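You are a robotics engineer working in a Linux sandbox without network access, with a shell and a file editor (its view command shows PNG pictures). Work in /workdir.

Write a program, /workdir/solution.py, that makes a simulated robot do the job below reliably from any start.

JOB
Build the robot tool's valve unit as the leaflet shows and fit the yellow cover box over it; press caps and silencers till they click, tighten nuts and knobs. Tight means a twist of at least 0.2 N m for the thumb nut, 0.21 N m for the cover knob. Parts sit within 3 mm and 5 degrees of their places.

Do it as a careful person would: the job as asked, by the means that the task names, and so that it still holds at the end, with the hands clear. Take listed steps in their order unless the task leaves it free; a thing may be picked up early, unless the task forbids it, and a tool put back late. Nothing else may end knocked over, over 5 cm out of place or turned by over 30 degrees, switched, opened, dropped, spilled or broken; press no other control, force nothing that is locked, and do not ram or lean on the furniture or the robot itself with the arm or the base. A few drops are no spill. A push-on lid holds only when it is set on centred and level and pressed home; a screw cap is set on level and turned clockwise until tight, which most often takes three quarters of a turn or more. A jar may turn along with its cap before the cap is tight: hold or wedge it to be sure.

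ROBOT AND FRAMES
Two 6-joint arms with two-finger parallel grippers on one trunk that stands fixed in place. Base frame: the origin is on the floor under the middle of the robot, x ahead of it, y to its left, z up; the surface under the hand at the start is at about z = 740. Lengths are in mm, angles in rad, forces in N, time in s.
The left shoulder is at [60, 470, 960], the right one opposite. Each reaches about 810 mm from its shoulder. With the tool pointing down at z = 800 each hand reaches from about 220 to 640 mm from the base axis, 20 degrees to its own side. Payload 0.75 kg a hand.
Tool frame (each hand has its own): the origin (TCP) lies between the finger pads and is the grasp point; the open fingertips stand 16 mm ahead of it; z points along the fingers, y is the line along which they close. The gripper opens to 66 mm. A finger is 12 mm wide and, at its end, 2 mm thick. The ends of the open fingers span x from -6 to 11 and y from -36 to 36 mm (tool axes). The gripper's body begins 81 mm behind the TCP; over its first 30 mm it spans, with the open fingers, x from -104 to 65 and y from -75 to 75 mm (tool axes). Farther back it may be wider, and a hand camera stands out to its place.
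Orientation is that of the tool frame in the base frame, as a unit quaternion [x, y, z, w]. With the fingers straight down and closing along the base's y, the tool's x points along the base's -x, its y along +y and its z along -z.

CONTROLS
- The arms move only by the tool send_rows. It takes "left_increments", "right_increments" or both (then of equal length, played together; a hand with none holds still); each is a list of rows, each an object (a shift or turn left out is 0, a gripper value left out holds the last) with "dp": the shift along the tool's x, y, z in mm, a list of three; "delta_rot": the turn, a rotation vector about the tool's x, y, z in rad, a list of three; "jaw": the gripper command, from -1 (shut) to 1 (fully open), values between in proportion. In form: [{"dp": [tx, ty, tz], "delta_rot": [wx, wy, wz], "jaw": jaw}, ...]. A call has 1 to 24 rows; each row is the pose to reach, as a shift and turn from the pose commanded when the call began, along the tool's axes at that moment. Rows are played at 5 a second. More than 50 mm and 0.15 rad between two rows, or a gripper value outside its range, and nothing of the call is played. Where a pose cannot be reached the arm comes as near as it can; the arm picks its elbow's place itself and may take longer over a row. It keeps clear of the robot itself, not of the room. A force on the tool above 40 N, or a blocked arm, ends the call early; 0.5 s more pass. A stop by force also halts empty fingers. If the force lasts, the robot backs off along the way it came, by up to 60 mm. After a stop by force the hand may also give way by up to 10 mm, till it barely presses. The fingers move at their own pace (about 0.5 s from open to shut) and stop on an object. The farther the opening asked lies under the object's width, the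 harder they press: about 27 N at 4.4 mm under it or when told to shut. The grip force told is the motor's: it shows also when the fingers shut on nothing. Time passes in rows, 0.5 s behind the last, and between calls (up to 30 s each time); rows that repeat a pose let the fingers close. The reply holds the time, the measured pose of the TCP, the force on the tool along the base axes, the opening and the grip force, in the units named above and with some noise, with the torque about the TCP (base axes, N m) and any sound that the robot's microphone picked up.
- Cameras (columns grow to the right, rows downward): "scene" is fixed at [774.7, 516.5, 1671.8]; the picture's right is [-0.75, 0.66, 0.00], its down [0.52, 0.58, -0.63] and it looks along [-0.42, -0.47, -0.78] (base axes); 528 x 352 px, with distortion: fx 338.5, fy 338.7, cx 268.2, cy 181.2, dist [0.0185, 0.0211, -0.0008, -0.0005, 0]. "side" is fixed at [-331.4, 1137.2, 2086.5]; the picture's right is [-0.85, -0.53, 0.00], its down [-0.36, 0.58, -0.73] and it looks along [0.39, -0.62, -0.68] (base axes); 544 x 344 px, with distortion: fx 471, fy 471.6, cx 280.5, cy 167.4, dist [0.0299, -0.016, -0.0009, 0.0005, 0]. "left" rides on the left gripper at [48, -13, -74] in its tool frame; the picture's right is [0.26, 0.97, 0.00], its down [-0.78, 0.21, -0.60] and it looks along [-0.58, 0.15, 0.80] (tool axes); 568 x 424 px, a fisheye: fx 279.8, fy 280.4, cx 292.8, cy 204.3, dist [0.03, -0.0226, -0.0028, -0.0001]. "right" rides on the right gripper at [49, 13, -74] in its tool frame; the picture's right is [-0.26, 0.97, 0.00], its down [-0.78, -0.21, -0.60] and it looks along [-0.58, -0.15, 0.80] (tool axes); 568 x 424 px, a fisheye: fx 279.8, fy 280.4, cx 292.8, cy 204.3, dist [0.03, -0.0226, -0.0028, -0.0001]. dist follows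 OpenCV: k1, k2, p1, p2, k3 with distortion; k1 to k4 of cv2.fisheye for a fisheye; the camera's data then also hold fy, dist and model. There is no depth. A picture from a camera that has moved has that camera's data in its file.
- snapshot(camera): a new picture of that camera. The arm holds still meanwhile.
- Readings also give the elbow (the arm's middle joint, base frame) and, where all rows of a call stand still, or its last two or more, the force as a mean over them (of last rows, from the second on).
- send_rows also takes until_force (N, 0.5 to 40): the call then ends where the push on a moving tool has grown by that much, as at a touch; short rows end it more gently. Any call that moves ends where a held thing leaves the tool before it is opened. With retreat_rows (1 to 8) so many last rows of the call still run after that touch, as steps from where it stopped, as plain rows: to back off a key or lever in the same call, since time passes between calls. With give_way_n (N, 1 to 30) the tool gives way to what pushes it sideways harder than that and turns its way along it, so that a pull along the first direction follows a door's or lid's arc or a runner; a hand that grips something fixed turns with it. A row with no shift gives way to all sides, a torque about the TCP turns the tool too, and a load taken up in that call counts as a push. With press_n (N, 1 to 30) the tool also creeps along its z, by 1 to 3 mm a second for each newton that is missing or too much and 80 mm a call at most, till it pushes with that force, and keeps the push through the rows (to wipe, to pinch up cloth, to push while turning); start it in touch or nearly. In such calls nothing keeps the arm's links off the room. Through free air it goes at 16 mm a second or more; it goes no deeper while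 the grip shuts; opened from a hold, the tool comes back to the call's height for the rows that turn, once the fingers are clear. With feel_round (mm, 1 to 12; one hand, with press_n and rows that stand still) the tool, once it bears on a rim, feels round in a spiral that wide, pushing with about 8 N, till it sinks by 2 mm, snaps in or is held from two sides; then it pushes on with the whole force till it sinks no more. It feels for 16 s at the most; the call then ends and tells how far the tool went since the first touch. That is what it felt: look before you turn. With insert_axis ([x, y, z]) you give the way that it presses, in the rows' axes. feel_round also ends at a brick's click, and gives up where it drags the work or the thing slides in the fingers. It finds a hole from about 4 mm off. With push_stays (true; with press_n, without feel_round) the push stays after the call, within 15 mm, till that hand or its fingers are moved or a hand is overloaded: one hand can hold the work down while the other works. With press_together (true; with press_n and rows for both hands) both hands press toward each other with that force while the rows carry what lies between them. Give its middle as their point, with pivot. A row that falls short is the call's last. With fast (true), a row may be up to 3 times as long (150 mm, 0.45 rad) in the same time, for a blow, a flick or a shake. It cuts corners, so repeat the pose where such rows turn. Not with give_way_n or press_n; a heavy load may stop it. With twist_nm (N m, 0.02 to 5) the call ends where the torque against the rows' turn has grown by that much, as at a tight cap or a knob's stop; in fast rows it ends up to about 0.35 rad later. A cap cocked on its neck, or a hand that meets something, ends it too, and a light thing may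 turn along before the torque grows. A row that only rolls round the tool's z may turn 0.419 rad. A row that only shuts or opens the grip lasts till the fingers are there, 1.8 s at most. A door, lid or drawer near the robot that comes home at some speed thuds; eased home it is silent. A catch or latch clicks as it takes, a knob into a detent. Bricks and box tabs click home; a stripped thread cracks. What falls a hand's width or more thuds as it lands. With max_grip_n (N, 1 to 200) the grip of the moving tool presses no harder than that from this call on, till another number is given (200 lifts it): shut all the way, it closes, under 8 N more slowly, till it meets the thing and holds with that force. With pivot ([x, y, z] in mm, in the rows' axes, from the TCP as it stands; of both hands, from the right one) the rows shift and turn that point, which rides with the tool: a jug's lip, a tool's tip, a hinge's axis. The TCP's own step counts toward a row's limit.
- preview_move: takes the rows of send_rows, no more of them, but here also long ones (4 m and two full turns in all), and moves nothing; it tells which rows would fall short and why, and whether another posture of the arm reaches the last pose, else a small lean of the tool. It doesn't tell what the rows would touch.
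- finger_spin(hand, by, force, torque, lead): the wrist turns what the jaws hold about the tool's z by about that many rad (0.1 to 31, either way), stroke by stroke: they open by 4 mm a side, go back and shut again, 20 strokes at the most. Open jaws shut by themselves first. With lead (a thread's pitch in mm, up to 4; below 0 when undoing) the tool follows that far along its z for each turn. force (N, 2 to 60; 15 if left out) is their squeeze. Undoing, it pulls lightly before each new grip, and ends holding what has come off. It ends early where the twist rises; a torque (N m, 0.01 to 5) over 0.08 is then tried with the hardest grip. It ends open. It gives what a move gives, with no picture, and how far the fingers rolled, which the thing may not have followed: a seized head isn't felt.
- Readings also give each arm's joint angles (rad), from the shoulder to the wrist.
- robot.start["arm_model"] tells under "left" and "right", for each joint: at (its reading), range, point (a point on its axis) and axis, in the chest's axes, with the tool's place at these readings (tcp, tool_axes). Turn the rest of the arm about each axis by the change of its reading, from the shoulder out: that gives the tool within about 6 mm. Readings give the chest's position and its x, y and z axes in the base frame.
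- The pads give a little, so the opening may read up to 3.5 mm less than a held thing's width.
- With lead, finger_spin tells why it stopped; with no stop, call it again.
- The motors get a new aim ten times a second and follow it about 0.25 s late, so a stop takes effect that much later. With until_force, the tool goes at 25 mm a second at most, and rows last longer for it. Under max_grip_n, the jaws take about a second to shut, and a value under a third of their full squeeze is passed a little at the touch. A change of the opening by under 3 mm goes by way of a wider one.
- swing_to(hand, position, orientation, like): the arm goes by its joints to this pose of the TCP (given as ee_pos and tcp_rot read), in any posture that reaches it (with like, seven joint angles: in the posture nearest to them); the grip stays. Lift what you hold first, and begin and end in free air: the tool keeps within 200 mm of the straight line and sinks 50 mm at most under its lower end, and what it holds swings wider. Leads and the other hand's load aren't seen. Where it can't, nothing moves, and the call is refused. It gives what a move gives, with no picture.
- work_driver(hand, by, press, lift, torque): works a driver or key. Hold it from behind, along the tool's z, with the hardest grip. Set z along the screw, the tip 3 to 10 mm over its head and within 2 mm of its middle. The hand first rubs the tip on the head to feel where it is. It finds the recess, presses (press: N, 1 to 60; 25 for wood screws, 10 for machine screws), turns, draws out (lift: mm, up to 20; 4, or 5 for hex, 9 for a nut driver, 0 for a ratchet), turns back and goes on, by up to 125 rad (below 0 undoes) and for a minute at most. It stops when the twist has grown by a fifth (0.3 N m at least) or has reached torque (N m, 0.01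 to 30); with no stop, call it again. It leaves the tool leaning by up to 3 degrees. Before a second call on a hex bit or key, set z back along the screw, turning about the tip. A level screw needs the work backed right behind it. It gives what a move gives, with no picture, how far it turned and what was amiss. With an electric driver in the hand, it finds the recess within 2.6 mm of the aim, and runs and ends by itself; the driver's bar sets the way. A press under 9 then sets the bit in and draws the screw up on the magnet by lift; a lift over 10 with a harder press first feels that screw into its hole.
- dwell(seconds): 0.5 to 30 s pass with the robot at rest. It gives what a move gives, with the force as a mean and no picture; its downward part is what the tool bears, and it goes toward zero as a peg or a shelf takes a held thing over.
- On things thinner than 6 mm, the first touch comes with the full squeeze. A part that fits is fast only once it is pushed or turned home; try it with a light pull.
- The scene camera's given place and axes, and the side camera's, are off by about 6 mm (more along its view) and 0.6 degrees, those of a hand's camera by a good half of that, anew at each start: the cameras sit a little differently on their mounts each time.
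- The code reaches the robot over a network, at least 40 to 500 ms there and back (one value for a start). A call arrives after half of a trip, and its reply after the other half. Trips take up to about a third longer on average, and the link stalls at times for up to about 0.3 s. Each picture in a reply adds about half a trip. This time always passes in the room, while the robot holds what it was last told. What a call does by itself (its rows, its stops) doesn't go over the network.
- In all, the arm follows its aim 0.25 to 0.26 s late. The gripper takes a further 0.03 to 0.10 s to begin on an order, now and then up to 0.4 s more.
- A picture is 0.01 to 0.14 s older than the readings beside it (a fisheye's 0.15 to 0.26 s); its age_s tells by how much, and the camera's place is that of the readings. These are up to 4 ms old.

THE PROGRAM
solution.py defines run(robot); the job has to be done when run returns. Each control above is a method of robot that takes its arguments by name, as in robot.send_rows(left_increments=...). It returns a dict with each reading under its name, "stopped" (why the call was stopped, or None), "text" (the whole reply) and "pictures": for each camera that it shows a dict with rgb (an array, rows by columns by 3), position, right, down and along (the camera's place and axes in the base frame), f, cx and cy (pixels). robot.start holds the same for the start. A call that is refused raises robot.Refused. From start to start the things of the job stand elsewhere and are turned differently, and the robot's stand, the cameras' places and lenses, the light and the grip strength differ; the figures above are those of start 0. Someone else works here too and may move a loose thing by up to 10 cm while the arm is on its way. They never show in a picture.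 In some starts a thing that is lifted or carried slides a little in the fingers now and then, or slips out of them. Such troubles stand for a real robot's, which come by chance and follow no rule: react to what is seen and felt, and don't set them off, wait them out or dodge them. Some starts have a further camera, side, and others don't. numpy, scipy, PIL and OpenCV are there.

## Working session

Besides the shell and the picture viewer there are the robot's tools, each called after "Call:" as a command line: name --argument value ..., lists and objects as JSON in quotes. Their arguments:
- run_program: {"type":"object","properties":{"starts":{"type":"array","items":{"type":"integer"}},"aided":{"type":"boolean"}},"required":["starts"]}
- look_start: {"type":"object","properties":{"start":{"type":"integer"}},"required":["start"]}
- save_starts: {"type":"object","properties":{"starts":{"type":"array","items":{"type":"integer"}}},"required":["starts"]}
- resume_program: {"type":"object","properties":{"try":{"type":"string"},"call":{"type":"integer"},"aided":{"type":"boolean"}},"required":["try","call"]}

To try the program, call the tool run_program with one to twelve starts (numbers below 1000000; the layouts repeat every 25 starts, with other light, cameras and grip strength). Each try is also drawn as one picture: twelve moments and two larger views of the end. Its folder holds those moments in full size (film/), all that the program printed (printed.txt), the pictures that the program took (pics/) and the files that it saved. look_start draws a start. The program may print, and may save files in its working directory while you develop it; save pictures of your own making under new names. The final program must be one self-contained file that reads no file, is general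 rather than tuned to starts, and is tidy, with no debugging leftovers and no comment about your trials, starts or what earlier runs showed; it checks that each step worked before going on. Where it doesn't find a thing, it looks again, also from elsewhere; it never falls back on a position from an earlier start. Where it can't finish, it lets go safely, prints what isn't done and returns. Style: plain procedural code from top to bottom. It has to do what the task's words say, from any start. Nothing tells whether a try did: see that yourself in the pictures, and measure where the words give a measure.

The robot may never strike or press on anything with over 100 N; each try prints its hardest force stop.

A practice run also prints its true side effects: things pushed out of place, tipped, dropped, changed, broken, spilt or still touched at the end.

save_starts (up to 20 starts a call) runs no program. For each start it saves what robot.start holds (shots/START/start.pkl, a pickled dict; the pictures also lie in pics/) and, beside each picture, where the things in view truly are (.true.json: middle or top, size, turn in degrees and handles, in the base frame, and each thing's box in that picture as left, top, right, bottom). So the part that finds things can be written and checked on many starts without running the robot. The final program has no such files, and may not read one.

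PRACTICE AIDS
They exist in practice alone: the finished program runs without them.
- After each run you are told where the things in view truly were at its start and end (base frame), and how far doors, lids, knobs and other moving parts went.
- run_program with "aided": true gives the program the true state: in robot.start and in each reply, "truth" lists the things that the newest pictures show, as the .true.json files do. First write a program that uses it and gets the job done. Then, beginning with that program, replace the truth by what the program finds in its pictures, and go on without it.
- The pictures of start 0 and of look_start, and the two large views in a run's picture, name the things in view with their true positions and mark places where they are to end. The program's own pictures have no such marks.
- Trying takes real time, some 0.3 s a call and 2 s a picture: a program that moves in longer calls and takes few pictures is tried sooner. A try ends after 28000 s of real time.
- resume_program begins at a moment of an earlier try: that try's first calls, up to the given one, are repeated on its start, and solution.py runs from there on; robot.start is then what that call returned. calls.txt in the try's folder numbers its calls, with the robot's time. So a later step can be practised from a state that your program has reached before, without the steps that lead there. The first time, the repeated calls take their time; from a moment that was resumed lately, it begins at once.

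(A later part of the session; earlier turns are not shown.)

```bash
cd /workdir && cat src/d_vision.py src/e_arm.py
```

```text
# ------------------------------------------------------------------ pictures

def project(view, points):
    """Pixels of points in the base frame."""
    local = (points - view["pose"][:3, 3]) @ view["pose"][:3, :3]
    k = view["dist"]
    off = np.hypot(local[..., 0], local[..., 1]) + 1e-9
    angle = np.arctan2(off, local[..., 2])
    if view["model"] == "fisheye":
        square = np.minimum(angle, 1.3) ** 2
        bent = angle * (1 + square * (k[0] + square * (k[1] + square * (k[2] + square * k[3]))))
    else:
        flat = np.tan(np.minimum(angle, 1.2))
        bent = flat * (1 + flat ** 2 * (k[0] + flat ** 2 * k[1]))
    return local[..., :2] * (bent / off)[..., None] * view["focal"] + view["centre"]


def rays(view, pixels):
    """Unit directions in the base frame through pixels of a hand camera."""
    flat = (pixels - view["centre"]) / view["focal"]
    k = view["dist"]
    bent = np.hypot(flat[..., 0], flat[..., 1]) + 1e-9
    angle = bent
    for _ in range(4):
        square = np.minimum(angle, 1.3) ** 2
        angle = bent / (1 + square * (k[0] + square * (k[1] + square * (k[2] + square * k[3]))))
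    local = np.concatenate([flat * (np.sin(angle) / bent)[..., None], np.cos(angle)[..., None]], -1)
    return local @ view["pose"][:3, :3].T


def on_table(view, ways):
    """Whether rays from the camera end on the table."""
    eye = view["pose"][:3, 3]
    ends = eye + ways * ((TABLE_Z - eye[2]) / np.minimum(ways[..., 2], -1e-3))[..., None]
    return ((ends[..., :2] > view["span"][0]) & (ends[..., :2] < view["span"][1])).all(-1)


def in_picture(view, pixels, margin=3):
    rows, columns = view["rgb"].shape[:2]
    return ((pixels > margin).all(-1) & (pixels < (columns - 1 - margin, rows - 1 - margin)).all(-1)
            & (np.linalg.norm(pixels - view["centre"], axis=-1) < 1.03 * view["focal"][0] - margin))


def colour_table():
    """The chance of each paint in every cell of a grid over brightness, redness and blueness."""
    grid = COLOUR_LOW + COLOUR_STEP * np.indices(COLOUR_CELLS).reshape(3, -1).T
    density = np.full((len(grid), OTHER + 1), 1e-5, np.float32)
    density[:, OTHER] = 0.004
    for paint, weight, middle, spread in COLOURS:
        density[:, paint] += weight / np.prod(spread) * (1 + (((grid - middle) / spread) ** 2).sum(1) / 5) ** -4 / 14
    return density / density.sum(1, keepdims=True)


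CHANCE = colour_table()
LIKENESS = np.sqrt(CHANCE / CHANCE.max(1, keepdims=True))
LIKENESS[:, OTHER] = 0.7
PASSES_FOR = np.eye(OTHER + 1, dtype=np.float32)
PASSES_FOR[[WHITE, METAL, TABLE, METAL, WHITE, BLACK], [METAL, WHITE, MIRROR, MIRROR, MIRROR, MIRROR]] = 1, 1, 0.6, 0.6, 0.4, 0.1
ODDS = np.log(CHANCE @ PASSES_FOR + 0.04)
ODDS[:, OTHER] = -0.5


def colour_features(rgb, table_colour):
    """Brightness, redness and blueness, all relative to the table's colour."""
    red, green, blue = np.moveaxis(rgb / np.float32(table_colour), -1, 0)
    mean = (red + green + blue) / 3
    return np.stack([np.log(mean + 0.05)] + [np.arcsinh(20 * (tint - green) / (mean + 0.3)) for tint in (red, blue)], -1)


def make_view(picture, camera_pose, span, former_table):
    """A picture with its lens, its pose, and the colour cell of every pixel."""
    smooth = cv2.GaussianBlur(picture["rgb"].astype(np.float32), (0, 0), 0.6)
    view = dict(rgb=np.uint8(smooth + 0.5), pose=camera_pose, span=span, model=picture["model"], dist=picture["dist"],
                focal=np.array([picture["f"], picture["fy"]]), centre=np.array([picture["cx"], picture["cy"]]))
    pixels = np.mgrid[0:smooth.shape[1]:5, 0:smooth.shape[0]:5].reshape(2, -1).T
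    colours = smooth[pixels[:, 1], pixels[:, 0]] + 1
    tint = colours[:, [0, 2]] / colours[:, 1:2]
    usable = on_table(view, rays(view, pixels)) & (colours[:, 1] > 62) & (colours[:, 1] < 245)
    if former_table is None:
        usable &= (abs(tint - (0.95, 0.92)) < 0.25).all(1)
        former_table = np.median(colours[usable], 0)
    usable &= (abs(tint - former_table[[0, 2]] / former_table[1]) < 0.035).all(1)
    view["table"] = np.median(colours[usable], 0) if usable.sum() > 200 else former_table
    cell = np.round((colour_features(smooth, view["table"]) - COLOUR_LOW) / COLOUR_STEP).astype(int)
    view["cell"] = np.ravel_multi_index(np.moveaxis(cell, -1, 0), COLOUR_CELLS, mode="clip").astype(np.uint16)
    return view


def cells_at(view, pixels):
    return view["cell"][tuple(np.clip(pixels[..., 1 - k] + 0.5, 0, view["cell"].shape[k] - 1).astype(int) for k in (0, 1))]


def trace(view, scene, way):
    """What rays from the camera meet of a scene, a list of (model, pose): depth, paint and index in the scene."""
    eye = view["pose"][:3, 3]
    depth = np.full(len(way), np.inf)
    paint = np.where(on_table(view, way), TABLE, OTHER)
    owner = np.full(len(way), -1)
    for index, (model, frame) in enumerate(scene):
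        own_way, own_eye = way @ frame[:3, :3], (eye - frame[:3, 3]) @ frame[:3, :3]
        for piece in model:
            to_middle = piece["middle"] - own_eye
            clear = to_middle @ to_middle - piece["radius"] ** 2
            near = np.nonzero(own_way @ to_middle > (np.sqrt(clear) if clear > 0 else -np.inf))[0]
            if len(near):
                slope = own_way[near] @ piece["planes"][:, :3].T + 1e-12
                reach = -(piece["planes"][:, :3] @ own_eye + piece["planes"][:, 3]) / slope
                entries = np.where(slope < 0, reach, -np.inf)
                enter = entries.max(1)
                hit = (enter < np.where(slope > 0, reach, np.inf).min(1)) & (enter > 0) & (enter < depth[near])
                depth[near[hit]], paint[near[hit]], owner[near[hit]] = enter[hit], piece["paint"], index
                if piece["paint"] == METAL:
                    upright = piece["planes"][entries[hit].argmax(1), :3] @ frame[2, :3] < 0.6
                    paint[near[hit][upright]] = MIRROR
    return depth, paint, owner


def outline(view, model, frame, around, spacing=3.0):
    """The model's edges that the picture should show, with the paints on their two sides."""
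    eye = view["pose"][:3, 3]
    own_eye = (eye - frame[:3, 3]) @ frame[:3, :3]
    points, ways = [np.zeros((0, 3))], [np.zeros((0, 3))]
    tags = [np.zeros((0, 2), int)]  # DEV
    for piece in model:
        if piece["edged"]:
            front = (piece["planes"][:, :3] @ own_eye + piece["planes"][:, 3] > 0)[piece["faces"]]
            shown = (front[:, 0] != front[:, 1]) | (front.all(1) & piece["sharp"])
            points.append(piece["points"][shown])
            ways.append(piece["ways"][shown])
            tags.append(np.c_[np.full(shown.sum(), [id(p) for p in model].index(id(piece))), np.nonzero(shown)[0]])  # DEV
    points, ways = np.concatenate(points), np.concatenate(ways)
    pixels = project(view, carry(frame, points))
    along = project(view, carry(frame, points + 0.2 * ways)) - pixels
    normals = unit(along)[:, ::-1] * (1, -1)
    steep = np.linalg.norm(along, axis=1) * np.linalg.norm(points - own_eye, axis=1) < 0.04 * view["focal"][0]
    keep = np.nonzero(in_picture(view, pixels) & ~steep)[0]
    keep = keep[np.unique(np.floor(pixels[keep] / spacing) @ (1, 1000), return_index=True)[1]]
    points, pixels, normals = points[keep], pixels[keep], normals[keep]
    sides = np.concatenate([pixels - 1.3 * normals, pixels + 1.3 * normals])
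    depth, paint, owner = (each.reshape(2, -1) for each in trace(view, [(model, frame)] + around, rays(view, sides)))
    distance = np.linalg.norm(points - own_eye, axis=1)
    seen = (depth.min(0) > 0.975 * distance - 1) & ((owner == 0) & (depth < 1.025 * distance + 1)).any(0)
    crease = (paint[0] == paint[1]) & (abs(np.minimum(depth[0], 1e4) - np.minimum(depth[1], 1e4)) < 0.05 * distance)
    seen &= ~crease | (paint[0] != BLACK)
    return dict(points=points[seen], normals=normals[seen], paints=paint.T[seen], crease=crease[seen],
                tags=np.concatenate(tags)[keep][seen],  # DEV
                )


def match_edges(view, edges, frame, reach):
    """For each edge point the likeliest step in the picture along its normal, and how clear that is."""
    pixels = project(view, carry(frame, edges["points"]))
    offsets = np.arange(-reach - 2.5, reach + 2.6, 0.5)
    line = pixels[:, None] + offsets[:, None] * edges["normals"][:, None]
    beside = edges["normals"][:, None, ::-1] * (1, -1)
    rgb = view["rgb"].astype(np.float32)
    profile = sum(cv2.remap(rgb, (line + k * beside).astype(np.float32), None, cv2.INTER_LINEAR) for k in (-1, 0, 1)) / 3
    step = np.linalg.norm(profile[:, 2:] - profile[:, :-2], axis=2)[:, 3:-3]
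    cells = cells_at(view, line)
    before = LIKENESS[cells[:, :-8], edges["paints"][:, :1]]
    after = LIKENESS[cells[:, 8:], edges["paints"][:, 1:]]
    contrast = step / (profile[:, 4:-4].mean(2) + 40)
    merit = (contrast / (contrast + 0.08) * (0.15 + before) * (0.15 + after))[:, 1:-1]
    peak = (step[:, 1:-1] >= step[:, :-2]) & (step[:, 1:-1] > step[:, 2:]) & (contrast[:, 1:-1] > 0.02)
    best = np.argmax(merit * peak * np.exp(-0.7 * (offsets[5:-5] / reach) ** 2), 1)
    each = np.arange(len(best))
    low, top, high = (step[each, best + k] for k in range(3))
    offset = offsets[5:-5][best] + 0.25 * np.clip((high - low) / np.maximum(2 * top - low - high, 1e-6), -1, 1)
    return pixels + offset[:, None] * edges["normals"], np.minimum((merit * peak)[each, best] / 0.5, 1)


def leeway(frame, shift, turn):
    """How far a fit may stray: along and about the axes of a frame."""
    return dict(frame=frame, spread=np.concatenate([np.broadcast_to(shift, 3), np.broadcast_to(turn, 3)]))


def fit(view, model, frame, around, prior, reaches=(7, 3.5, 2), expected=None):
    """Moves a model's pose till its edges lie on those of the picture.

    Returns the pose, the share of the edges that were found, their number, and the pose's uncertainty.
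    """
    axes, spread = prior["frame"], prior["spread"]
    base = inverse(axes) @ (frame if expected is None else expected)
    start = inverse(axes) @ frame @ inverse(base)
    state = np.concatenate([start[:3, 3], turn_of(start)])
    nudges = np.diag([0.05] * 3 + [5e-4] * 3)
    result = dict(pose=frame, share=0.0, count=0, doubt=np.diag(spread ** 2))
    for reach in reaches:
        edges = outline(view, model, frame, around)
        if len(edges["points"]) < 6:
            return dict(result, share=0.0, count=0)
        target, clear = match_edges(view, edges, frame, reach)
        trust = clear * np.where(edges["crease"], 0.4, 1.0)
        for scale in np.geomspace(reach / 2, max(reach / 6, 0.5), 4):
            frames = np.array([axes @ pose(s[:3], s[3:]) @ base for s in np.vstack([state, state + nudges])])
            points = edges["points"] @ frames[:, :3, :3].transpose(0, 2, 1) + frames[:, None, :3, 3]
            miss = ((project(view, points) - target) * edges["normals"]).sum(-1)
            slope = (miss[1:] - miss[0]) / np.diag(nudges)[:, None]
            weight = trust / (1 + (miss[0] / scale) ** 2) ** 2 / (2.5 * scale) ** 2
            normal = (slope * weight) @ slope.T + np.diag(spread ** -2.0)
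            state = state - np.linalg.solve(normal, slope @ (weight * miss[0]) + state / spread ** 2)
        frame = axes @ pose(state[:3], state[3:]) @ base
        found = np.minimum(2 * clear, 1) * (abs(miss[0]) < 1.2)
        worth = np.where(edges["crease"], 0.3, 1.0)
        result = dict(pose=frame, share=float(found @ worth / worth.sum()), count=int(found.sum()),
                      doubt=np.linalg.inv(normal), strayed=length(state / spread))
        result.update(edges=edges, target=target, weight=weight, miss=miss[0], clear=clear)  # DEV
    return result


def best_shift(view, model, frame, around, reach):
    """The shift in the picture, up to reach pixels, at which the model's edges meet the right paints."""
    edges = outline(view, model, frame, around, spacing=4.0)
    use = np.nonzero(edges["paints"][:, 0] != edges["paints"][:, 1])[0]
    use = use[::1 + len(use) // 300]
    if len(use) < 6:
        return np.zeros(2), 0.0
    pixels, normals = project(view, carry(frame, edges["points"][use])), edges["normals"][use]
    best, score = np.zeros(2), 0.0
    for step, span in ((3, reach), (1, 3)):
        shifts = best + np.mgrid[-span:span + 1:step, -span:span + 1:step].reshape(2, -1).T
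        gap = normals * (1 + 0.6 * step)
        scores = (LIKENESS[cells_at(view, pixels - gap + shifts[:, None]), edges["paints"][use, 0]]
                  * LIKENESS[cells_at(view, pixels + gap + shifts[:, None]), edges["paints"][use, 1]]).mean(1)
        scores *= 1 - 0.1 * (shifts ** 2).sum(1) / reach ** 2
        best, score = shifts[np.argmax(scores)], float(scores.max())
    return best, score



# ------------------------------------------------------------------ the arms' geometry and its calibration

HANDS, SIDE = ("left", "right"), dict(left=1, right=-1)
SHOULDER = dict(left=np.array([60.0, 470, 960]), right=np.array([60.0, -470, 960]))
UPPER_ARM, FOREARM, HAND_LENGTH = np.array([60.0, 0, 300]), 300.0, 199.7
JOINT_LOW = np.array([-2.6, -1.2, 0.36, -1.5, 0.12, -2.95])
JOINT_HIGH = np.array([2.6, 1.2217, 3.0, 1.5, 2.17, 2.95])

# What an arm's readings may be off by: six joints, the camera's shift and turn, the shoulder's shift and lean.
ERROR_SPREAD = np.array([1.0 * DEG] * 3 + [2.5 * DEG] * 3 + [2.0, 2.0, 3.0] + [0.35 * DEG] * 3 + [4.5, 2.5, 1.2] + [0.3 * DEG] * 2)


def other_hand(hand):
    return HANDS[hand == "left"]


def tool_at(hand, joints):
    """The tool's pose as the robot reads it at these joint angles."""
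    upper = about(2, joints[..., 0]) @ about(1, joints[..., 1])
    fore = upper @ about(1, joints[..., 2])
    frames = np.zeros(joints.shape[:-1] + (4, 4))
    frames[..., :3, :3] = fore @ about(2, joints[..., 3]) @ about(1, joints[..., 4]) @ about(2, joints[..., 5])
    frames[..., :3, 3] = SHOULDER[hand] + upper @ UPPER_ARM + FOREARM * fore[..., 2] + HAND_LENGTH * frames[..., :3, 2]
    frames[..., 3, 3] = 1
    return frames


def joints_at(hand, frames):
    """The joint angles for tool poses as read; too far away, the elbow comes out straight."""
    wrist = frames[..., :3, 3] - HAND_LENGTH * frames[..., :3, 2] - SHOULDER[hand]
    upper, crook = length(UPPER_ARM), np.arctan2(UPPER_ARM[0], UPPER_ARM[2])
    bend = np.arccos(np.clip(((wrist ** 2).sum(-1) - upper ** 2 - FOREARM ** 2) / (2 * upper * FOREARM), -1, 1))
    swing = np.arctan2(wrist[..., 1], wrist[..., 0])
    lean = (np.arctan2(np.hypot(wrist[..., 0], wrist[..., 1]), wrist[..., 2])
            - np.arctan2(FOREARM * np.sin(bend), upper + FOREARM * np.cos(bend)))
    rest = np.swapaxes(about(2, swing) @ about(1, lean + bend), -1, -2) @ frames[..., :3, :3]
    return np.stack([swing, lean - crook, bend + crook, np.arctan2(rest[..., 1, 2], rest[..., 0, 2]),
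                     np.arccos(np.clip(rest[..., 2, 2], -1, 1)), np.arctan2(rest[..., 2, 1], -rest[..., 2, 0])], -1)


def stand_of(arm):
    shoulder, errors = SHOULDER[arm["hand"]], arm["errors"]
    return pose(shoulder + errors[12:15], (errors[15], errors[16], 0)) @ pose(-shoulder)


def mount_of(arm):
    return arm["mount"] @ pose(arm["errors"][6:9], arm["errors"][9:12])


def tool_of(arm, joints=None):
    """Where the tool truly is, now or at these joint readings."""
    return stand_of(arm) @ tool_at(arm["hand"], (arm["joints"] if joints is None else joints) + arm["errors"][:6])


def joints_for(arm, frames):
    """The joint readings at which the tool truly has these poses."""
    return joints_at(arm["hand"], inverse(stand_of(arm)) @ np.asarray(frames)) - arm["errors"][:6]


def slack(arm, frames):
    """By how many rad tool poses keep off the nearest joint limit; below zero they are out of reach."""
    joints = joints_for(arm, frames)
    straightest = JOINT_LOW[2] - min(arm["errors"][2], 0)
    return np.minimum(np.minimum(joints - JOINT_LOW, JOINT_HIGH - joints).min(-1), joints[..., 2] - straightest)


def sighting(found, view, centre, floor):
    """What a fit says of the camera's pose, with its weight; centre is where the fit's leeway was set."""
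    blur = np.diag(np.repeat(floor, 3) ** 2)
    return dict(joints=view["joints"], seen=inverse(view["pose"]) @ found["pose"] @ centre, centre=centre,
                weight=np.linalg.cholesky(np.linalg.inv(found["doubt"] + blur)))


def misfits(arm, place):
    """For each of an arm's sightings, how badly it agrees with the arm's errors and this place of the fixture."""
    mount = mount_of(arm)
    rows = [gaps(inverse(sight["centre"]) @ mount @ sight["seen"]) @ sight["weight"] for sight in arm["finger_sights"]]
    if arm["sights"]:
        joints, seen, weight = (np.array([sight[key] for sight in arm["sights"]]) for key in ("joints", "seen", "weight"))
        fixture = pose((place[0], place[1], TABLE_Z), Z * place[2]) @ arm["sights"][0]["centre"]
        rows += list(np.einsum("ni,nij->nj", gaps(inverse(fixture) @ tool_of(arm, joints) @ mount @ seen), weight))
    return np.reshape(rows, (-1, 6))


def calibrate(job):
    """Finds both arms' errors and the fixture's place from all sightings."""
    size = len(ERROR_SPREAD)
    spread = np.concatenate([ERROR_SPREAD, ERROR_SPREAD, (40, 40, 0.12 * DEG)])
    expected = np.concatenate([np.zeros(2 * size), job["fixture_guess"][:2], [0]])
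    values = np.concatenate([job["left"]["errors"], job["right"]["errors"], job["fixture"][:2, 3], turn_of(job["fixture"])[2:]])
    for tolerance in (1e3, 20, 5, 5):
        normal, pull = np.diag(spread ** -2.0), (values - expected) / spread ** 2
        for first, hand in zip((0, size), HANDS):
            own = np.r_[first:first + size, 2 * size:2 * size + 3]
            tried = np.array([misfits(dict(job[hand], errors=each[:size]), each[size:])
                              for each in np.vstack([values[own], values[own] + np.diag(spread[own] / 1000)])])
            weight = np.repeat(1 / (1 + (tried[0] ** 2).sum(1) / tolerance ** 2), 6)
            slope = (tried[1:] - tried[0]).reshape(size + 3, -1) * 1000 / spread[own, None]
            normal[np.ix_(own, own)] += (slope * weight) @ slope.T
            pull[own] += slope @ (weight * tried[0].ravel())
        values = values - np.linalg.solve(normal, pull)
    job["left"]["errors"], job["right"]["errors"] = values[:size], values[size:2 * size]
    job["fixture"] = pose((values[-3], values[-2], TABLE_Z), Z * values[-1])


# ------------------------------------------------------------------ moving

OPEN = 66.0
STIFFNESS = np.array([250e3, 250e3, 250e3, 80e3, 80e3, 80e3])  # N mm per rad


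class Slipped(Exception):
    """The part has left the fingers."""


def read_pose(reply, hand):
    return pose(reply[hand + "_ee_pos"], Rotation.from_quat(reply[hand + "_tcp_rot"]).as_matrix())


def camera_pose(picture):
    axes = np.array([picture["right"], picture["down"], picture["along"]]).T
    return pose(picture["position"], Rotation.from_matrix(axes).as_matrix())


def new_arm(start, hand):
    read = read_pose(start, hand)
    return dict(hand=hand, joints=joints_at(hand, read), command=joints_at(hand, read), unsure=1.0,
                errors=np.zeros(len(ERROR_SPREAD)), mount=inverse(read) @ camera_pose(start["pictures"][hand]),
                sights=[], finger_sights=[], opening=OPEN, width=OPEN, held=None, table=None, parked=False)


def joint_play(joints):
    """How far the command has to lead each joint before its friction yields."""
    load = 0.55 * np.sin(joints[1] + 0.2) + 0.45 * np.sin(joints[1] + joints[2])
    return np.array([2.6, 3.5 + 11.5 * max(load, 0.2), 8.0, 3.3, 3.6, 3.2]) / 1000


def joint_give(arm, joints, push):
    """How far the command has to lead each joint for the tool to carry its load and push down with a force."""
    levers = (tool_at(arm["hand"], joints) - tool_at(arm["hand"], joints + 1e-4 * np.eye(6)))[:, 2, 3] / 1e-4
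    return (push - (arm["held"]["kind"]["weight"] if arm["held"] else 0)) * levers / STIFFNESS


def send(job, arm, steps, **options):
    """Plays rows with one hand and notes where the arms have got to."""
    rows = [dict(dp=step[:3, 3].tolist(), delta_rot=turn_of(step).tolist(), jaw=2 * arm["opening"] / OPEN - 1) for step in steps]
    reply = job["robot"].send_rows(**{arm["hand"] + "_increments": rows}, **options)
    for hand in HANDS:
        job[hand].update(joints=joints_at(hand, read_pose(reply, hand)), width=reply[hand + "_width"])
    trace_call(job, arm, reply, options, len(rows))  # DEV
    if reply["stopped"]:
        arm.update(command=arm["joints"], unsure=20.0)
    if arm["held"] and arm["opening"] == 0 and arm["width"] < arm["held"]["width"] - 4.5:
        raise Slipped
    return reply


def set_fingers(job, arm, opening):
    arm["opening"] = opening
    send(job, arm, [np.eye(4)])


def play(job, arm, path, opening=None, push=None, **options):
    """Sends the tool along true poses, leading each joint by its play so that it keeps to them.

    push: with how many N it bears down, at all poses or at each. Without it the tool is taken to end in
    free air, and where the joints come to rest there tells how far they sag under the command.
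    """
    hand, start, goals = arm["hand"], arm["joints"], joints_for(arm, path)
    arm["opening"] = arm["opening"] if opening is None else opening
    arm["goal"] = path[-1]  # DEV
    last, side, commands = start + joint_give(arm, start, 0), np.zeros(6), [arm["command"]]
    for joints, force in zip(goals, np.broadcast_to(0 if push is None else push, len(path))):
        bent = joints + joint_give(arm, joints, force)
        side, last = np.clip(side + (bent - last) / 0.001, -1, 1), bent
        aim = bent + side * joint_play(joints)
        step = inverse(tool_at(hand, commands[-1])) @ tool_at(hand, aim)
        count = int(max(length(step[:3, 3]) / 45, length(turn_of(step)) / (0.4 if options.get("fast") else 0.135))) + 1
        commands += list(np.linspace(commands[-1], aim, count + 1)[1:])
    text = ""
    for first in range(0, len(commands) - 1, 24):
        some = np.array(commands[first:first + 25])
        arm["command"] = some[-1]
        reply = send(job, arm, inverse(tool_at(hand, some[0])) @ tool_at(hand, some[1:]), **options)
        text += reply["text"]
        if reply["stopped"]:
            return dict(reply, text=text)
    arm["unsure"] += 0.12 + (length(goals[-1] - start) / 0.2) ** 2
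    if push is None:
        arm["unsure"] /= 1 + arm["unsure"]
        arm["command"] = arm["command"] - arm["unsure"] * np.clip(goals[-1] - arm["joints"], -0.06, 0.06) * (abs(side) > 0.9)
    return dict(reply, text=text)


def between(arm, start, goal, pace=32.0):
    """Poses on the way to a goal, with all joints turning evenly."""
    ends = joints_for(arm, [start, goal])
    fine = tool_of(arm, np.linspace(*ends, 21))
    steps = gaps(np.linalg.inv(fine[:-1]) @ fine[1:]).reshape(-1, 2, 3)
    count = int(20 * (np.linalg.norm(steps, axis=2) / (pace, 0.11)).max()) + 1
    return list(tool_of(arm, np.linspace(*ends, count + 1)[1:]))


def straight(start, goal, pace):
    """Poses on the straight line to a goal nearby."""
    shift, turn = goal[:3, 3] - start[:3, 3], turn_of(goal @ inverse(start))
    count = int(max(length(shift) / pace, length(turn) / 0.08)) + 1
    return [shifted(turned(start, share * turn, start[:3, 3]), share * shift) for share in np.arange(1, count + 1) / count]


def within_reach(arm, frame, margin=0.04):
    """The pose drawn in or pushed out as far as it takes to be reached."""
    out = unit((frame[:3, 3] - SHOULDER[arm["hand"]]) * (1, 1, 0))
    shifts = sorted(range(-200, 120, 8), key=abs)
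    frames = np.array([shifted(frame, out * shift) for shift in shifts])
    return frames[np.argmax(np.minimum(slack(arm, frames), margin))]


def table_span(job):
    return np.maximum(job["fixture"][:2, 3] + TABLE_SPAN, (185, -np.inf))


def look(job, arm):
    """A new picture of a hand's camera, placed by the calibration."""
    picture = job["robot"].snapshot(camera=arm["hand"])["pictures"][arm["hand"]]
    arm["joints"] = joints_at(arm["hand"], camera_pose(picture) @ inverse(arm["mount"]))
    view = make_view(picture, tool_of(arm) @ mount_of(arm), table_span(job), arm["table"])
    view.update(joints=arm["joints"], hand=arm["hand"], width=arm["width"], other_joints=job[other_hand(arm["hand"])]["joints"])
    arm["table"] = view["table"]
    trace_picture(job, arm, picture, view)  # DEV
    return view


def own_fingers(job, view):
    return fingers(round(view["width"])), view["pose"] @ inverse(mount_of(job[view["hand"]]))
```

```bash
cd /workdir && cat src/f_plan.py src/g_survey.py
```

```text
# ------------------------------------------------------------------ keeping clear of things

MAP_LOW, MAP_SHAPE = np.array([40.0, -790]), (900, 1580)
MARGINS = (0, 1, 2, 4, 7, 12, 18)
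PARKED = dict(left=tool_pose((290, 500, 1010)), right=tool_pose((290, -500, 1010)))


def scene_of(job, *without):
    """Everything that stands on the table, as (model, pose)."""
    scene = [(FIXTURE, job["fixture"])] + job["others"]
    return scene + [(part["kind"]["model"], part["pose"]) for part in job["parts"] if not any(part is one for one in without)]


def height_map(scene):
    """For every square mm of the table, how high a point must be to keep each of the margins."""
    top = np.zeros(MAP_SHAPE, np.int16)
    for model, frame in scene:
        for piece in model:
            corners = carry(frame, piece["corners"])[:, :2] - MAP_LOW
            low, high = np.clip([corners.min(0), corners.max(0) + 1], 0, MAP_SHAPE).astype(int)
            cells = np.moveaxis(np.mgrid[low[0]:high[0], low[1]:high[1]], 0, -1) + MAP_LOW
            normals = piece["planes"][:, :3] @ frame[:3, :3].T
            rise = np.where(abs(normals[:, 2]) < 1e-6, 1e-6, normals[:, 2])
            heights = (normals @ frame[:3, 3] - piece["planes"][:, 3] - cells @ normals[:, :2].T) / rise - TABLE_Z
            roof, floor = heights[..., rise > 0].min(-1), heights[..., rise < 0].max(-1)
            patch = top[low[0]:high[0], low[1]:high[1]]
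            patch[:] = np.maximum(patch, np.where(roof >= floor, 4 * roof, 0))
    levels = []
    for margin in range(MARGINS[-1] + 1):
        if margin in MARGINS:
            levels.append(top + (2 if margin < 10 else 4) * margin)
        top = cv2.dilate(top, cv2.getStructuringElement(cv2.MORPH_RECT if margin % 2 else cv2.MORPH_CROSS, (3, 3)))
    return np.array(levels)


def room(heights, points):
    """For sets of points (set, xyz, point): the widest of the margins that all of a set keep; -1 where one touches."""
    row, column = (np.clip(points[:, k] - float(MAP_LOW[k] - 0.5), 0, MAP_SHAPE[k] - 1).astype(np.int32) for k in (0, 1))
    cells, rises, flat = row * MAP_SHAPE[1] + column, 4 * (points[:, 2] - TABLE_Z), heights.reshape(len(MARGINS), -1)
    near = np.nonzero(flat[-1].take(cells) > rises)
    kept = np.full(len(points), len(MARGINS))
    np.minimum.at(kept, near[0], (flat.take(cells[near], 1) <= rises[near]).sum(0))
    return np.array((-1,) + MARGINS)[kept]


def hand_points(opening):
    """Points all over the hand in the tool frame; its body is taken a little larger than it is."""
    tips = fingers(opening)[::3]
    body = [box((-34, 32), (-79, 79), (-104, -77), BLACK), box((-38, 38), (-40, 40), (-235, -104), BLACK),
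            box((-108, -38), (-38, 38), (-150, -101), BLACK), box((32, 67), (-28, 28), (-102, -72), BLACK),
            box((-31, 34), (-opening / 2 - 29, opening / 2 + 29), (-77, -42), BLACK)]
    return np.concatenate([piece["points"] for piece in tips] + [skin(tips, 4.5)["points"], skin(body, 8)["points"]]
                          + [piece["points"][::3] for piece in body])


def hand_room(arm, heights, frames, opening, load=np.zeros((0, 3)), thinning=1):
    """The margin that hand, forearm and load keep at each of these tool poses."""
    own = np.float32(np.concatenate([hand_points(round(opening))[::thinning], load]).T)
    around = np.array([(0, 0, -40), (25, 25, -30), (25, -25, -30), (-25, 25, -30), (-25, -25, -30)])
    joints = joints_at(arm["hand"], frames)
    along = (about(2, joints[:, 0]) @ about(1, joints[:, 1] + joints[:, 2]))[..., 2:]
    forearm = frames[:, :3, 3:] - HAND_LENGTH * frames[:, :3, 2:3] - along * np.arange(0, 240, 15)
    found = [np.zeros(0)]
    for first in range(0, len(frames), 30 * thinning):
        some = slice(first, first + 30 * thinning)
        hand = np.float32(frames[some, :3, :3]) @ own + np.float32(frames[some, :3, 3:])
        found.append(room(heights, np.concatenate([hand] + [np.float32(forearm[some] + step[:, None]) for step in around], 2)))
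    return np.concatenate(found)


def route(arm, heights, goal, lowest=0):
    """A way to a pose: up, across as low as is safe, and down. None where there is none."""
    held, opening, load = arm["held"], OPEN, np.zeros((0, 3))
    if held:
        opening, load = arm["width"], carry(held["in_hand"], np.concatenate([held["kind"]["skin"]["points"], held["kind"]["corners"]]))
        load = np.concatenate([load, load - 0.15 * np.ptp(held["kind"]["corners"][:, 2]) * held["in_hand"][:3, 2]])
    start, best = tool_of(arm), (0, None)
    for level in range(max(lowest, 790), 1100, 30):
        high = [within_reach(arm, shifted(end, Z * (level - end[2, 3]))) if level > end[2, 3] + 8 else end for end in (start, goal)]
        across = between(arm, *high)
        up = straight(start, high[0], 25) + [high[0]] if high[0] is not start else []
        down = [high[1]] + straight(high[1], goal, 25) if high[1] is not goal else []
        path = np.array(up + across + down)
        slanted = [step for step in up + down if min(length(step[:2, 3] - end[:2, 3]) for end in (start, goal)) > 6]
        margin = hand_room(arm, heights, np.array(between(arm, *high, 14) + slanted), opening, load).min()
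        if slack(arm, path).min() > min(0.005, slack(arm, start)) and margin > best[0]:
            best = (margin, list(path))
        if best[0] == MARGINS[-1]:
            break
    return best[1]


def whole_arm(arm, joints):
    upper, shoulder = about(2, joints[0]) @ about(1, joints[1]), SHOULDER[arm["hand"]]
    return [(UPPER_LIMB, pose(shoulder, upper)), (LOWER_LIMB, pose(shoulder + upper @ UPPER_ARM, upper @ about(1, joints[2]))),
            (WHOLE_HAND, tool_of(arm, joints))]


def heights_for(job, arm):
    """The height map of all that an arm has to keep clear of, the other arm too."""
    other = job[other_hand(arm["hand"])]
    return height_map(scene_of(job, arm["held"]) + ([] if other["parked"] else whole_arm(other, other["joints"])))


def travel(job, arm, goal, opening=None):
    """Takes the tool to a pose over the top of everything, the other arm out of the way; returns whether it got there."""
    other = job[other_hand(arm["hand"])]
    if not other["parked"] and goal is not PARKED[arm["hand"]] and not other["held"]:
        travel(job, other, PARKED[other["hand"]])
    heights = heights_for(job, arm)
    for lowest in (0, 0, 970, 1030):
        path = route(arm, heights, goal, lowest)
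        if path is None:
            say("no route", goal[:3, 3])  # DEV
            return False
        arm["parked"] = False
        if not play(job, arm, path + path[-1:], opening)["stopped"] and length(tool_of(arm)[:3, 3] - goal[:3, 3]) < 25:
            arm["parked"] = goal is PARKED[arm["hand"]]
            return True
    return False


# ------------------------------------------------------------------ choosing grips

ROOM_COST = np.array([np.inf, 6.0, 2.5, 1.2, 0.5, 0.2, 0.0, 0.0])
TAKING, LEAVING = (16, 9), (10, 5)
REGRIP_COST = 5.0


def rise_for(kind, frame, tool):
    """How far above a grip the tool stops to look."""
    return max(carry(frame, kind["corners"])[:, 2].max() + 18 - carry(tool, (3, 0, 16))[2], 35)


def grip_costs(arm, heights, kind, frame, fitting=False, thinning=1):
    """For each grip on a part at this pose: the least cost, and the tool pose, opening and stroke that go with it."""
    turns = ALL_TURNS if kind["round"] else kind["turns"]
    tools = frame @ turns @ np.array([grip["tool"] for grip in kind["grips"]])[:, None]
    above = tools + np.outer((0, 0, kind["approach"] if fitting else 50, 0), (0, 0, 0, 1))
    free, joints = np.minimum(slack(arm, tools), slack(arm, above)), joints_for(arm, above)
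    lean, askew = np.arccos(np.clip(-tools[..., 2, 2], -1, 1)), abs(tools[..., 2, 1])
    allowed = [[grip["fits"] or not fitting] for grip in kind["grips"]] & (free > 0.03) & (askew < 0.5) & (lean < 68 * DEG)
    costs = np.where(allowed, (1 + 1.8 * fitting) * (lean / (40 * DEG)) ** 2, np.inf)
    costs += 3 * askew + 8 * np.maximum(0.15 - free, 0) + 2 * np.maximum(0.9 - joints[..., 2], 0)
    widths = np.array([grip["width"] for grip in kind["grips"]])[:, None] + np.zeros(costs.shape)
    extra, openings, strokes = np.full(costs.shape, np.inf), np.zeros(costs.shape), np.zeros(costs.shape)
    for rank, spare in enumerate(LEAVING if fitting else TAKING):
        for width in np.unique(widths):
            some = np.isfinite(costs) & (widths == width) & (extra > 0.6 * rank)
            opening = min(width + spare, OPEN)
            margins = hand_room(arm, heights, tools[some], opening, thinning=thinning)
            tight = ROOM_COST[np.searchsorted((-1,) + MARGINS, margins)] + 0.6 * rank
            openings[some] = np.where(tight < extra[some], opening, openings[some])
            extra[some] = np.minimum(tight, extra[some])
    if fitting and kind["fixing"] == "screw":
        usable = unbroken = (free > 0.12) & (extra < 1.5)
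        for step in range(1, len(turns)):
            unbroken = unbroken & np.roll(usable, step, 1)
            strokes += unbroken * 2 * np.pi / len(turns)
        costs += np.where(strokes > 0.7, 7 / (strokes + 1e-9), np.inf)
    else:
        costs += 0.15 * abs(joints[..., 5])
    each, best = np.arange(len(costs)), np.argmin(costs + extra, 1)
    return dict(cost=(costs + extra)[each, best], tool=tools[each, best], opening=openings[each, best], stroke=strokes[each, best])


def free_spots(heights, part):
    """Poses in which a part could rest on open table, upright or as it lies now, where both arms reach well."""
    kind = part["kind"]
    open_table = cv2.distanceTransform((heights[0] == 0).astype(np.uint8), cv2.DIST_L2, 3)
    spots = np.mgrid[220:620:10, -430:500:10].reshape(2, -1).T
    far = np.max([np.linalg.norm(spots - SHOULDER[hand][:2], axis=1) for hand in HANDS], 0)
    handy = np.minimum(open_table[tuple((spots - MAP_LOW).astype(int).T)], 60) - 0.12 * np.maximum(far, 560)
    choices = [(np.eye(4), [0] if kind["round"] else np.arange(0, 360 / len(kind["turns"]), 30))]
    lying = [rest for rest in kind["rests"] if abs(rest[2, 2]) < 0.2]
    if lying and part["pose"][2, 2] < 0.9:
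        choices.append((max(lying, key=lambda rest: rest[2, :3] @ part["pose"][2, :3]), np.arange(0, 360, 30)))
    frames = []
    for rest, yaws in choices:
        for yaw in yaws:
            frame = spin(Z, yaw * DEG) @ rest
            foot = (carry(frame, kind["skin"]["points"])[:, :2] + (spots - MAP_LOW)[:, None]).astype(np.int32)
            merit = np.where(open_table[foot[..., 0], foot[..., 1]].min(1) > 12, handy, -np.inf)
            for _ in range(max(4, 12 // len(yaws))):
                if np.isfinite(merit.max()):
                    spot = spots[np.argmax(merit)]
                    frames.append(shifted(frame, (*spot, TABLE_Z)))
                    merit[np.linalg.norm(spots - spot, axis=1) < 55] = -np.inf
    return frames


def plan_move(job, part, seat, regrips=True, aside=False):
    """The best next move for a part: straight to its seat, or to a spot from which new grips get it there."""
    kind, heights = part["kind"], height_map(scene_of(job, part))
    holding = np.array([[job[hand]["held"] is part] for hand in HANDS])
    if holding.any():
        kind = dict(kind, grips=kind["grips"] + [dict(tool=inverse(part["in_hand"]), width=part["width"], cost=0.0, fits=True)])

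    def grips_at(frame, fitting=False, thinning=1):
        both = [grip_costs(job[hand], heights, kind, frame, fitting, thinning) for hand in HANDS]
        return dict({key: np.array([each[key] for each in both]) for key in both[0]}, frame=frame, rough=thinning > 1)

    own = np.array([grip["cost"] for grip in kind["grips"]])
    source, ends = grips_at(part["pose"]), [grips_at(job["fixture"] @ seat, True)]
    taking = source["cost"] + own + [[0.3 * job[hand]["parked"]] for hand in HANDS]
    if holding.any():
        taking = np.where(holding & (np.arange(len(own)) == len(own) - 1), 0, np.inf)
    if aside or regrips and (taking + ends[0]["cost"]).min() > taking.min() + ends[0]["cost"].min() + REGRIP_COST + 1:
        ends += [grips_at(spot, thinning=13) for spot in free_spots(heights, part)]
    while True:
        costs = np.array([end["cost"] for end in ends])
        onward = np.r_[0, np.full(len(ends) - 1, np.inf)][:, None, None]
        for _ in range(3):
            onward[1:] = (costs[1:] + own + (costs + onward).min(0)).min((1, 2), keepdims=True, initial=np.inf) + REGRIP_COST
        onward[0] = np.inf if aside else 0
        total = taking + costs + onward
        end, hand, grip = np.unravel_index(np.argmin(total), total.shape)
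        if not ends[end]["rough"]:
            break
        ends[end] = grips_at(ends[end]["frame"])
    held = part["in_hand"] if holding.any() else inverse(source["tool"][hand, grip]) @ part["pose"]
    return dict(cost=total.min(), arm=job[HANDS[hand]], part=part, grip=inverse(held), width=kind["grips"][grip]["width"],
                origin=part["pose"], final=end == 0, opening=source["opening"][hand, grip], seat=ends[end]["tool"][hand, grip] @ held,
                release=ends[end]["opening"][hand, grip], stroke=ends[end]["stroke"][hand, grip],
                least=(taking.min(1), ends[0]["cost"].min(1)),  # DEV
                )


def best_move(job, kind, seat):
    """The cheapest move towards a seat among the loose parts of a kind, or None."""
    parts = [part for part in job["parts"] if part["kind"] is kind and not part["placed"]]
    for regrips, limit in ((False, REGRIP_COST + 2), (True, np.inf)):
        moves = [move for move in (plan_move(job, part, seat, regrips) for part in parts) if move["cost"] < limit]
        if moves:
            return min(moves, key=lambda each: each["cost"])
    return None


def knob_moves(job):
    """Moves that take the knobs from where the fitted cover would bar the way to them."""
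    covered = dict(job, others=job["others"] + [(COVER["model"], job["fixture"] @ COVER["seats"][0])])
    for part, seat in zip([part for part in job["parts"] if part["kind"] is KNOB], KNOB["seats"]):
        heights = height_map(scene_of(covered, part))
        if min(grip_costs(job[hand], heights, KNOB, part["pose"])["cost"].min() for hand in HANDS) > 4:
            yield plan_move(job, part, seat, aside=True), seat

# ------------------------------------------------------------------ finding the fixture

FIXTURE_CENTRE = pose((0, 0, 45))


def guess_fixture(picture):
    """The fixture's rough place from the blue patch in a fixed camera's picture, or None."""
    view = dict(pose=camera_pose(picture), model=picture["model"], dist=picture["dist"],
                focal=np.array([picture["f"], picture["fy"]]), centre=np.array([picture["cx"], picture["cy"]]))
    grid = np.moveaxis(np.mgrid[200:700:4, -450:450:4, 760:761], 0, -1)[:, :, 0].astype(float)
    colours = cv2.remap(picture["rgb"], project(view, grid).astype(np.float32), None, cv2.INTER_LINEAR).astype(float)
    blue = (colours[..., 2] > 1.25 * colours[..., 0]) & (colours[..., 2] > 1.1 * colours[..., 1]) & (colours[..., 2] > 40)
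    cover = cv2.blur(blue.astype(np.float32), (51, 67), borderType=cv2.BORDER_CONSTANT)
    return grid[cover > 0.97 * cover.max()].mean(0) if cover.max() > 0.15 else None


def fit_roughly(view, model, frame, around, centre, prior, reach):
    """Like fit, for a model that may lie many pixels off."""
    shift, _ = best_shift(view, model, frame, around, reach)
    pixel = project(view, carry(frame, centre))
    aimed = turned(frame, np.cross(rays(view, pixel), rays(view, pixel + shift)), view["pose"][:3, 3])
    return fit(view, model, aimed, around, prior, (12, 7, 3.5, 2), frame)


def sight_fingers(job, view):
    """Learns how the camera sits on the hand from the fingers' outlines."""
    arm = job[view["hand"]]
    model, tool = own_fingers(job, view)
    centre = pose(carry(inverse(tool), view["pose"][:3, 3]))
    prior = leeway(tool @ centre, 4.0, 0.5 * DEG)
    best = dict(share=0.0)
    for start in itertools.product((0, -3, 3), (0,), (0, -3, 3)):
        found = fit_roughly(view, model, tool @ pose(start), [], (0, 0, -15), prior, 24)
        best = max(best, found, key=lambda each: each["share"])
        if best["share"] > 0.75:
            break
    say("fingers", best["share"], best["count"], gaps(inverse(tool @ centre) @ best["pose"] @ centre))  # DEV
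    if best["share"] > 0.6:
        arm["finger_sights"].append(sighting(best, view, centre, (0.5, 0.15 * DEG)))


def sight_fixture(job, view):
    """Adds the fixture, as this picture shows it, to the calibration; returns whether it was found."""
    arm = job[view["hand"]]
    found = fit_roughly(view, FIXTURE, job["fixture"], [own_fingers(job, view)], (0, 0, 30),
                        leeway(job["fixture"] @ FIXTURE_CENTRE, 25, 4 * DEG), 21 if arm["sights"] else 54)
    say("fixture", found["share"], found["count"], gaps(inverse(job["fixture"] @ FIXTURE_CENTRE) @ found["pose"] @ FIXTURE_CENTRE) / [1, 1, 1, DEG, DEG, DEG])  # DEV
    if found["share"] < 0.55 or found["count"] < 200:
        return False
    arm["sights"].append(sighting(found, view, FIXTURE_CENTRE, (0.25, 0.05 * DEG)))
    calibrate(job)
    return True


def aimed_at(arm, target, distance, yaw, tilt, slant=0.3):
    """The tool pose that shows a point at a distance, slant rad from the tool's z, in the clear above the fingers."""
    turn = tool_pose((0, 0, 0), yaw, tilt)
    eye = arm["mount"][:3, 3]
    way = Z * np.cos(slant) - unit(eye * (1, 1, 0)) * np.sin(slant)
    return shifted(turn, target - carry(turn, eye + distance * way))


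def bearing(arm, point):
    """The direction from the shoulder to a point."""
    out = point - SHOULDER[arm["hand"]]
    return np.arctan2(out[1], out[0])


def calibration_tour(job, arm):
    """Looks at the fixture from several sides, since only that shows the offsets of the joints."""
    views = []
    for yaw, tilt, distance in ((0, -8, 370), (20, 0, 320), (90, -5, 290), (100, 20, 300), (20, 30, 320), (-60, 15, 290)):
        middle = carry(job["fixture"], (0, 0, 40))
        goal = aimed_at(arm, middle, distance, bearing(arm, middle) + SIDE[arm["hand"]] * yaw * DEG, tilt * DEG, 0.27)
        if travel(job, arm, within_reach(arm, goal)):
            views.append(look(job, arm))
            if len(arm["finger_sights"]) < 2:
                sight_fingers(job, views[-1])
            sight_fixture(job, views[-1])
    return views


SURVEY = dict(left=((110, 190), (110, 460), (-40, 520), (-40, 280), (-190, 150), (-190, 420)),
              right=((110, -110), (90, -350), (-190, -350), (-190, -100)))


def survey_tour(job, arm, height=1010, yaw=0.0):
    """Pictures of this arm's half of the table."""
    views = []
    for offset in SURVEY[arm["hand"]]:
        x, y = np.maximum(job["fixture"][:2, 3] + offset, (235, -np.inf))
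        if travel(job, arm, within_reach(arm, tool_pose((x, y, height), yaw))):
            views.append(look(job, arm))
            if in_picture(views[-1], project(views[-1], job["fixture"][:3, 3]), 20):
                sight_fixture(job, views[-1])
    return views


def placed_anew(job, views):
    """The views with their cameras where the latest calibration puts them."""
    for view in views:
        arm = job[view["hand"]]
        view.update(pose=tool_of(arm, view["joints"]) @ mount_of(arm), span=table_span(job))
    return views
```

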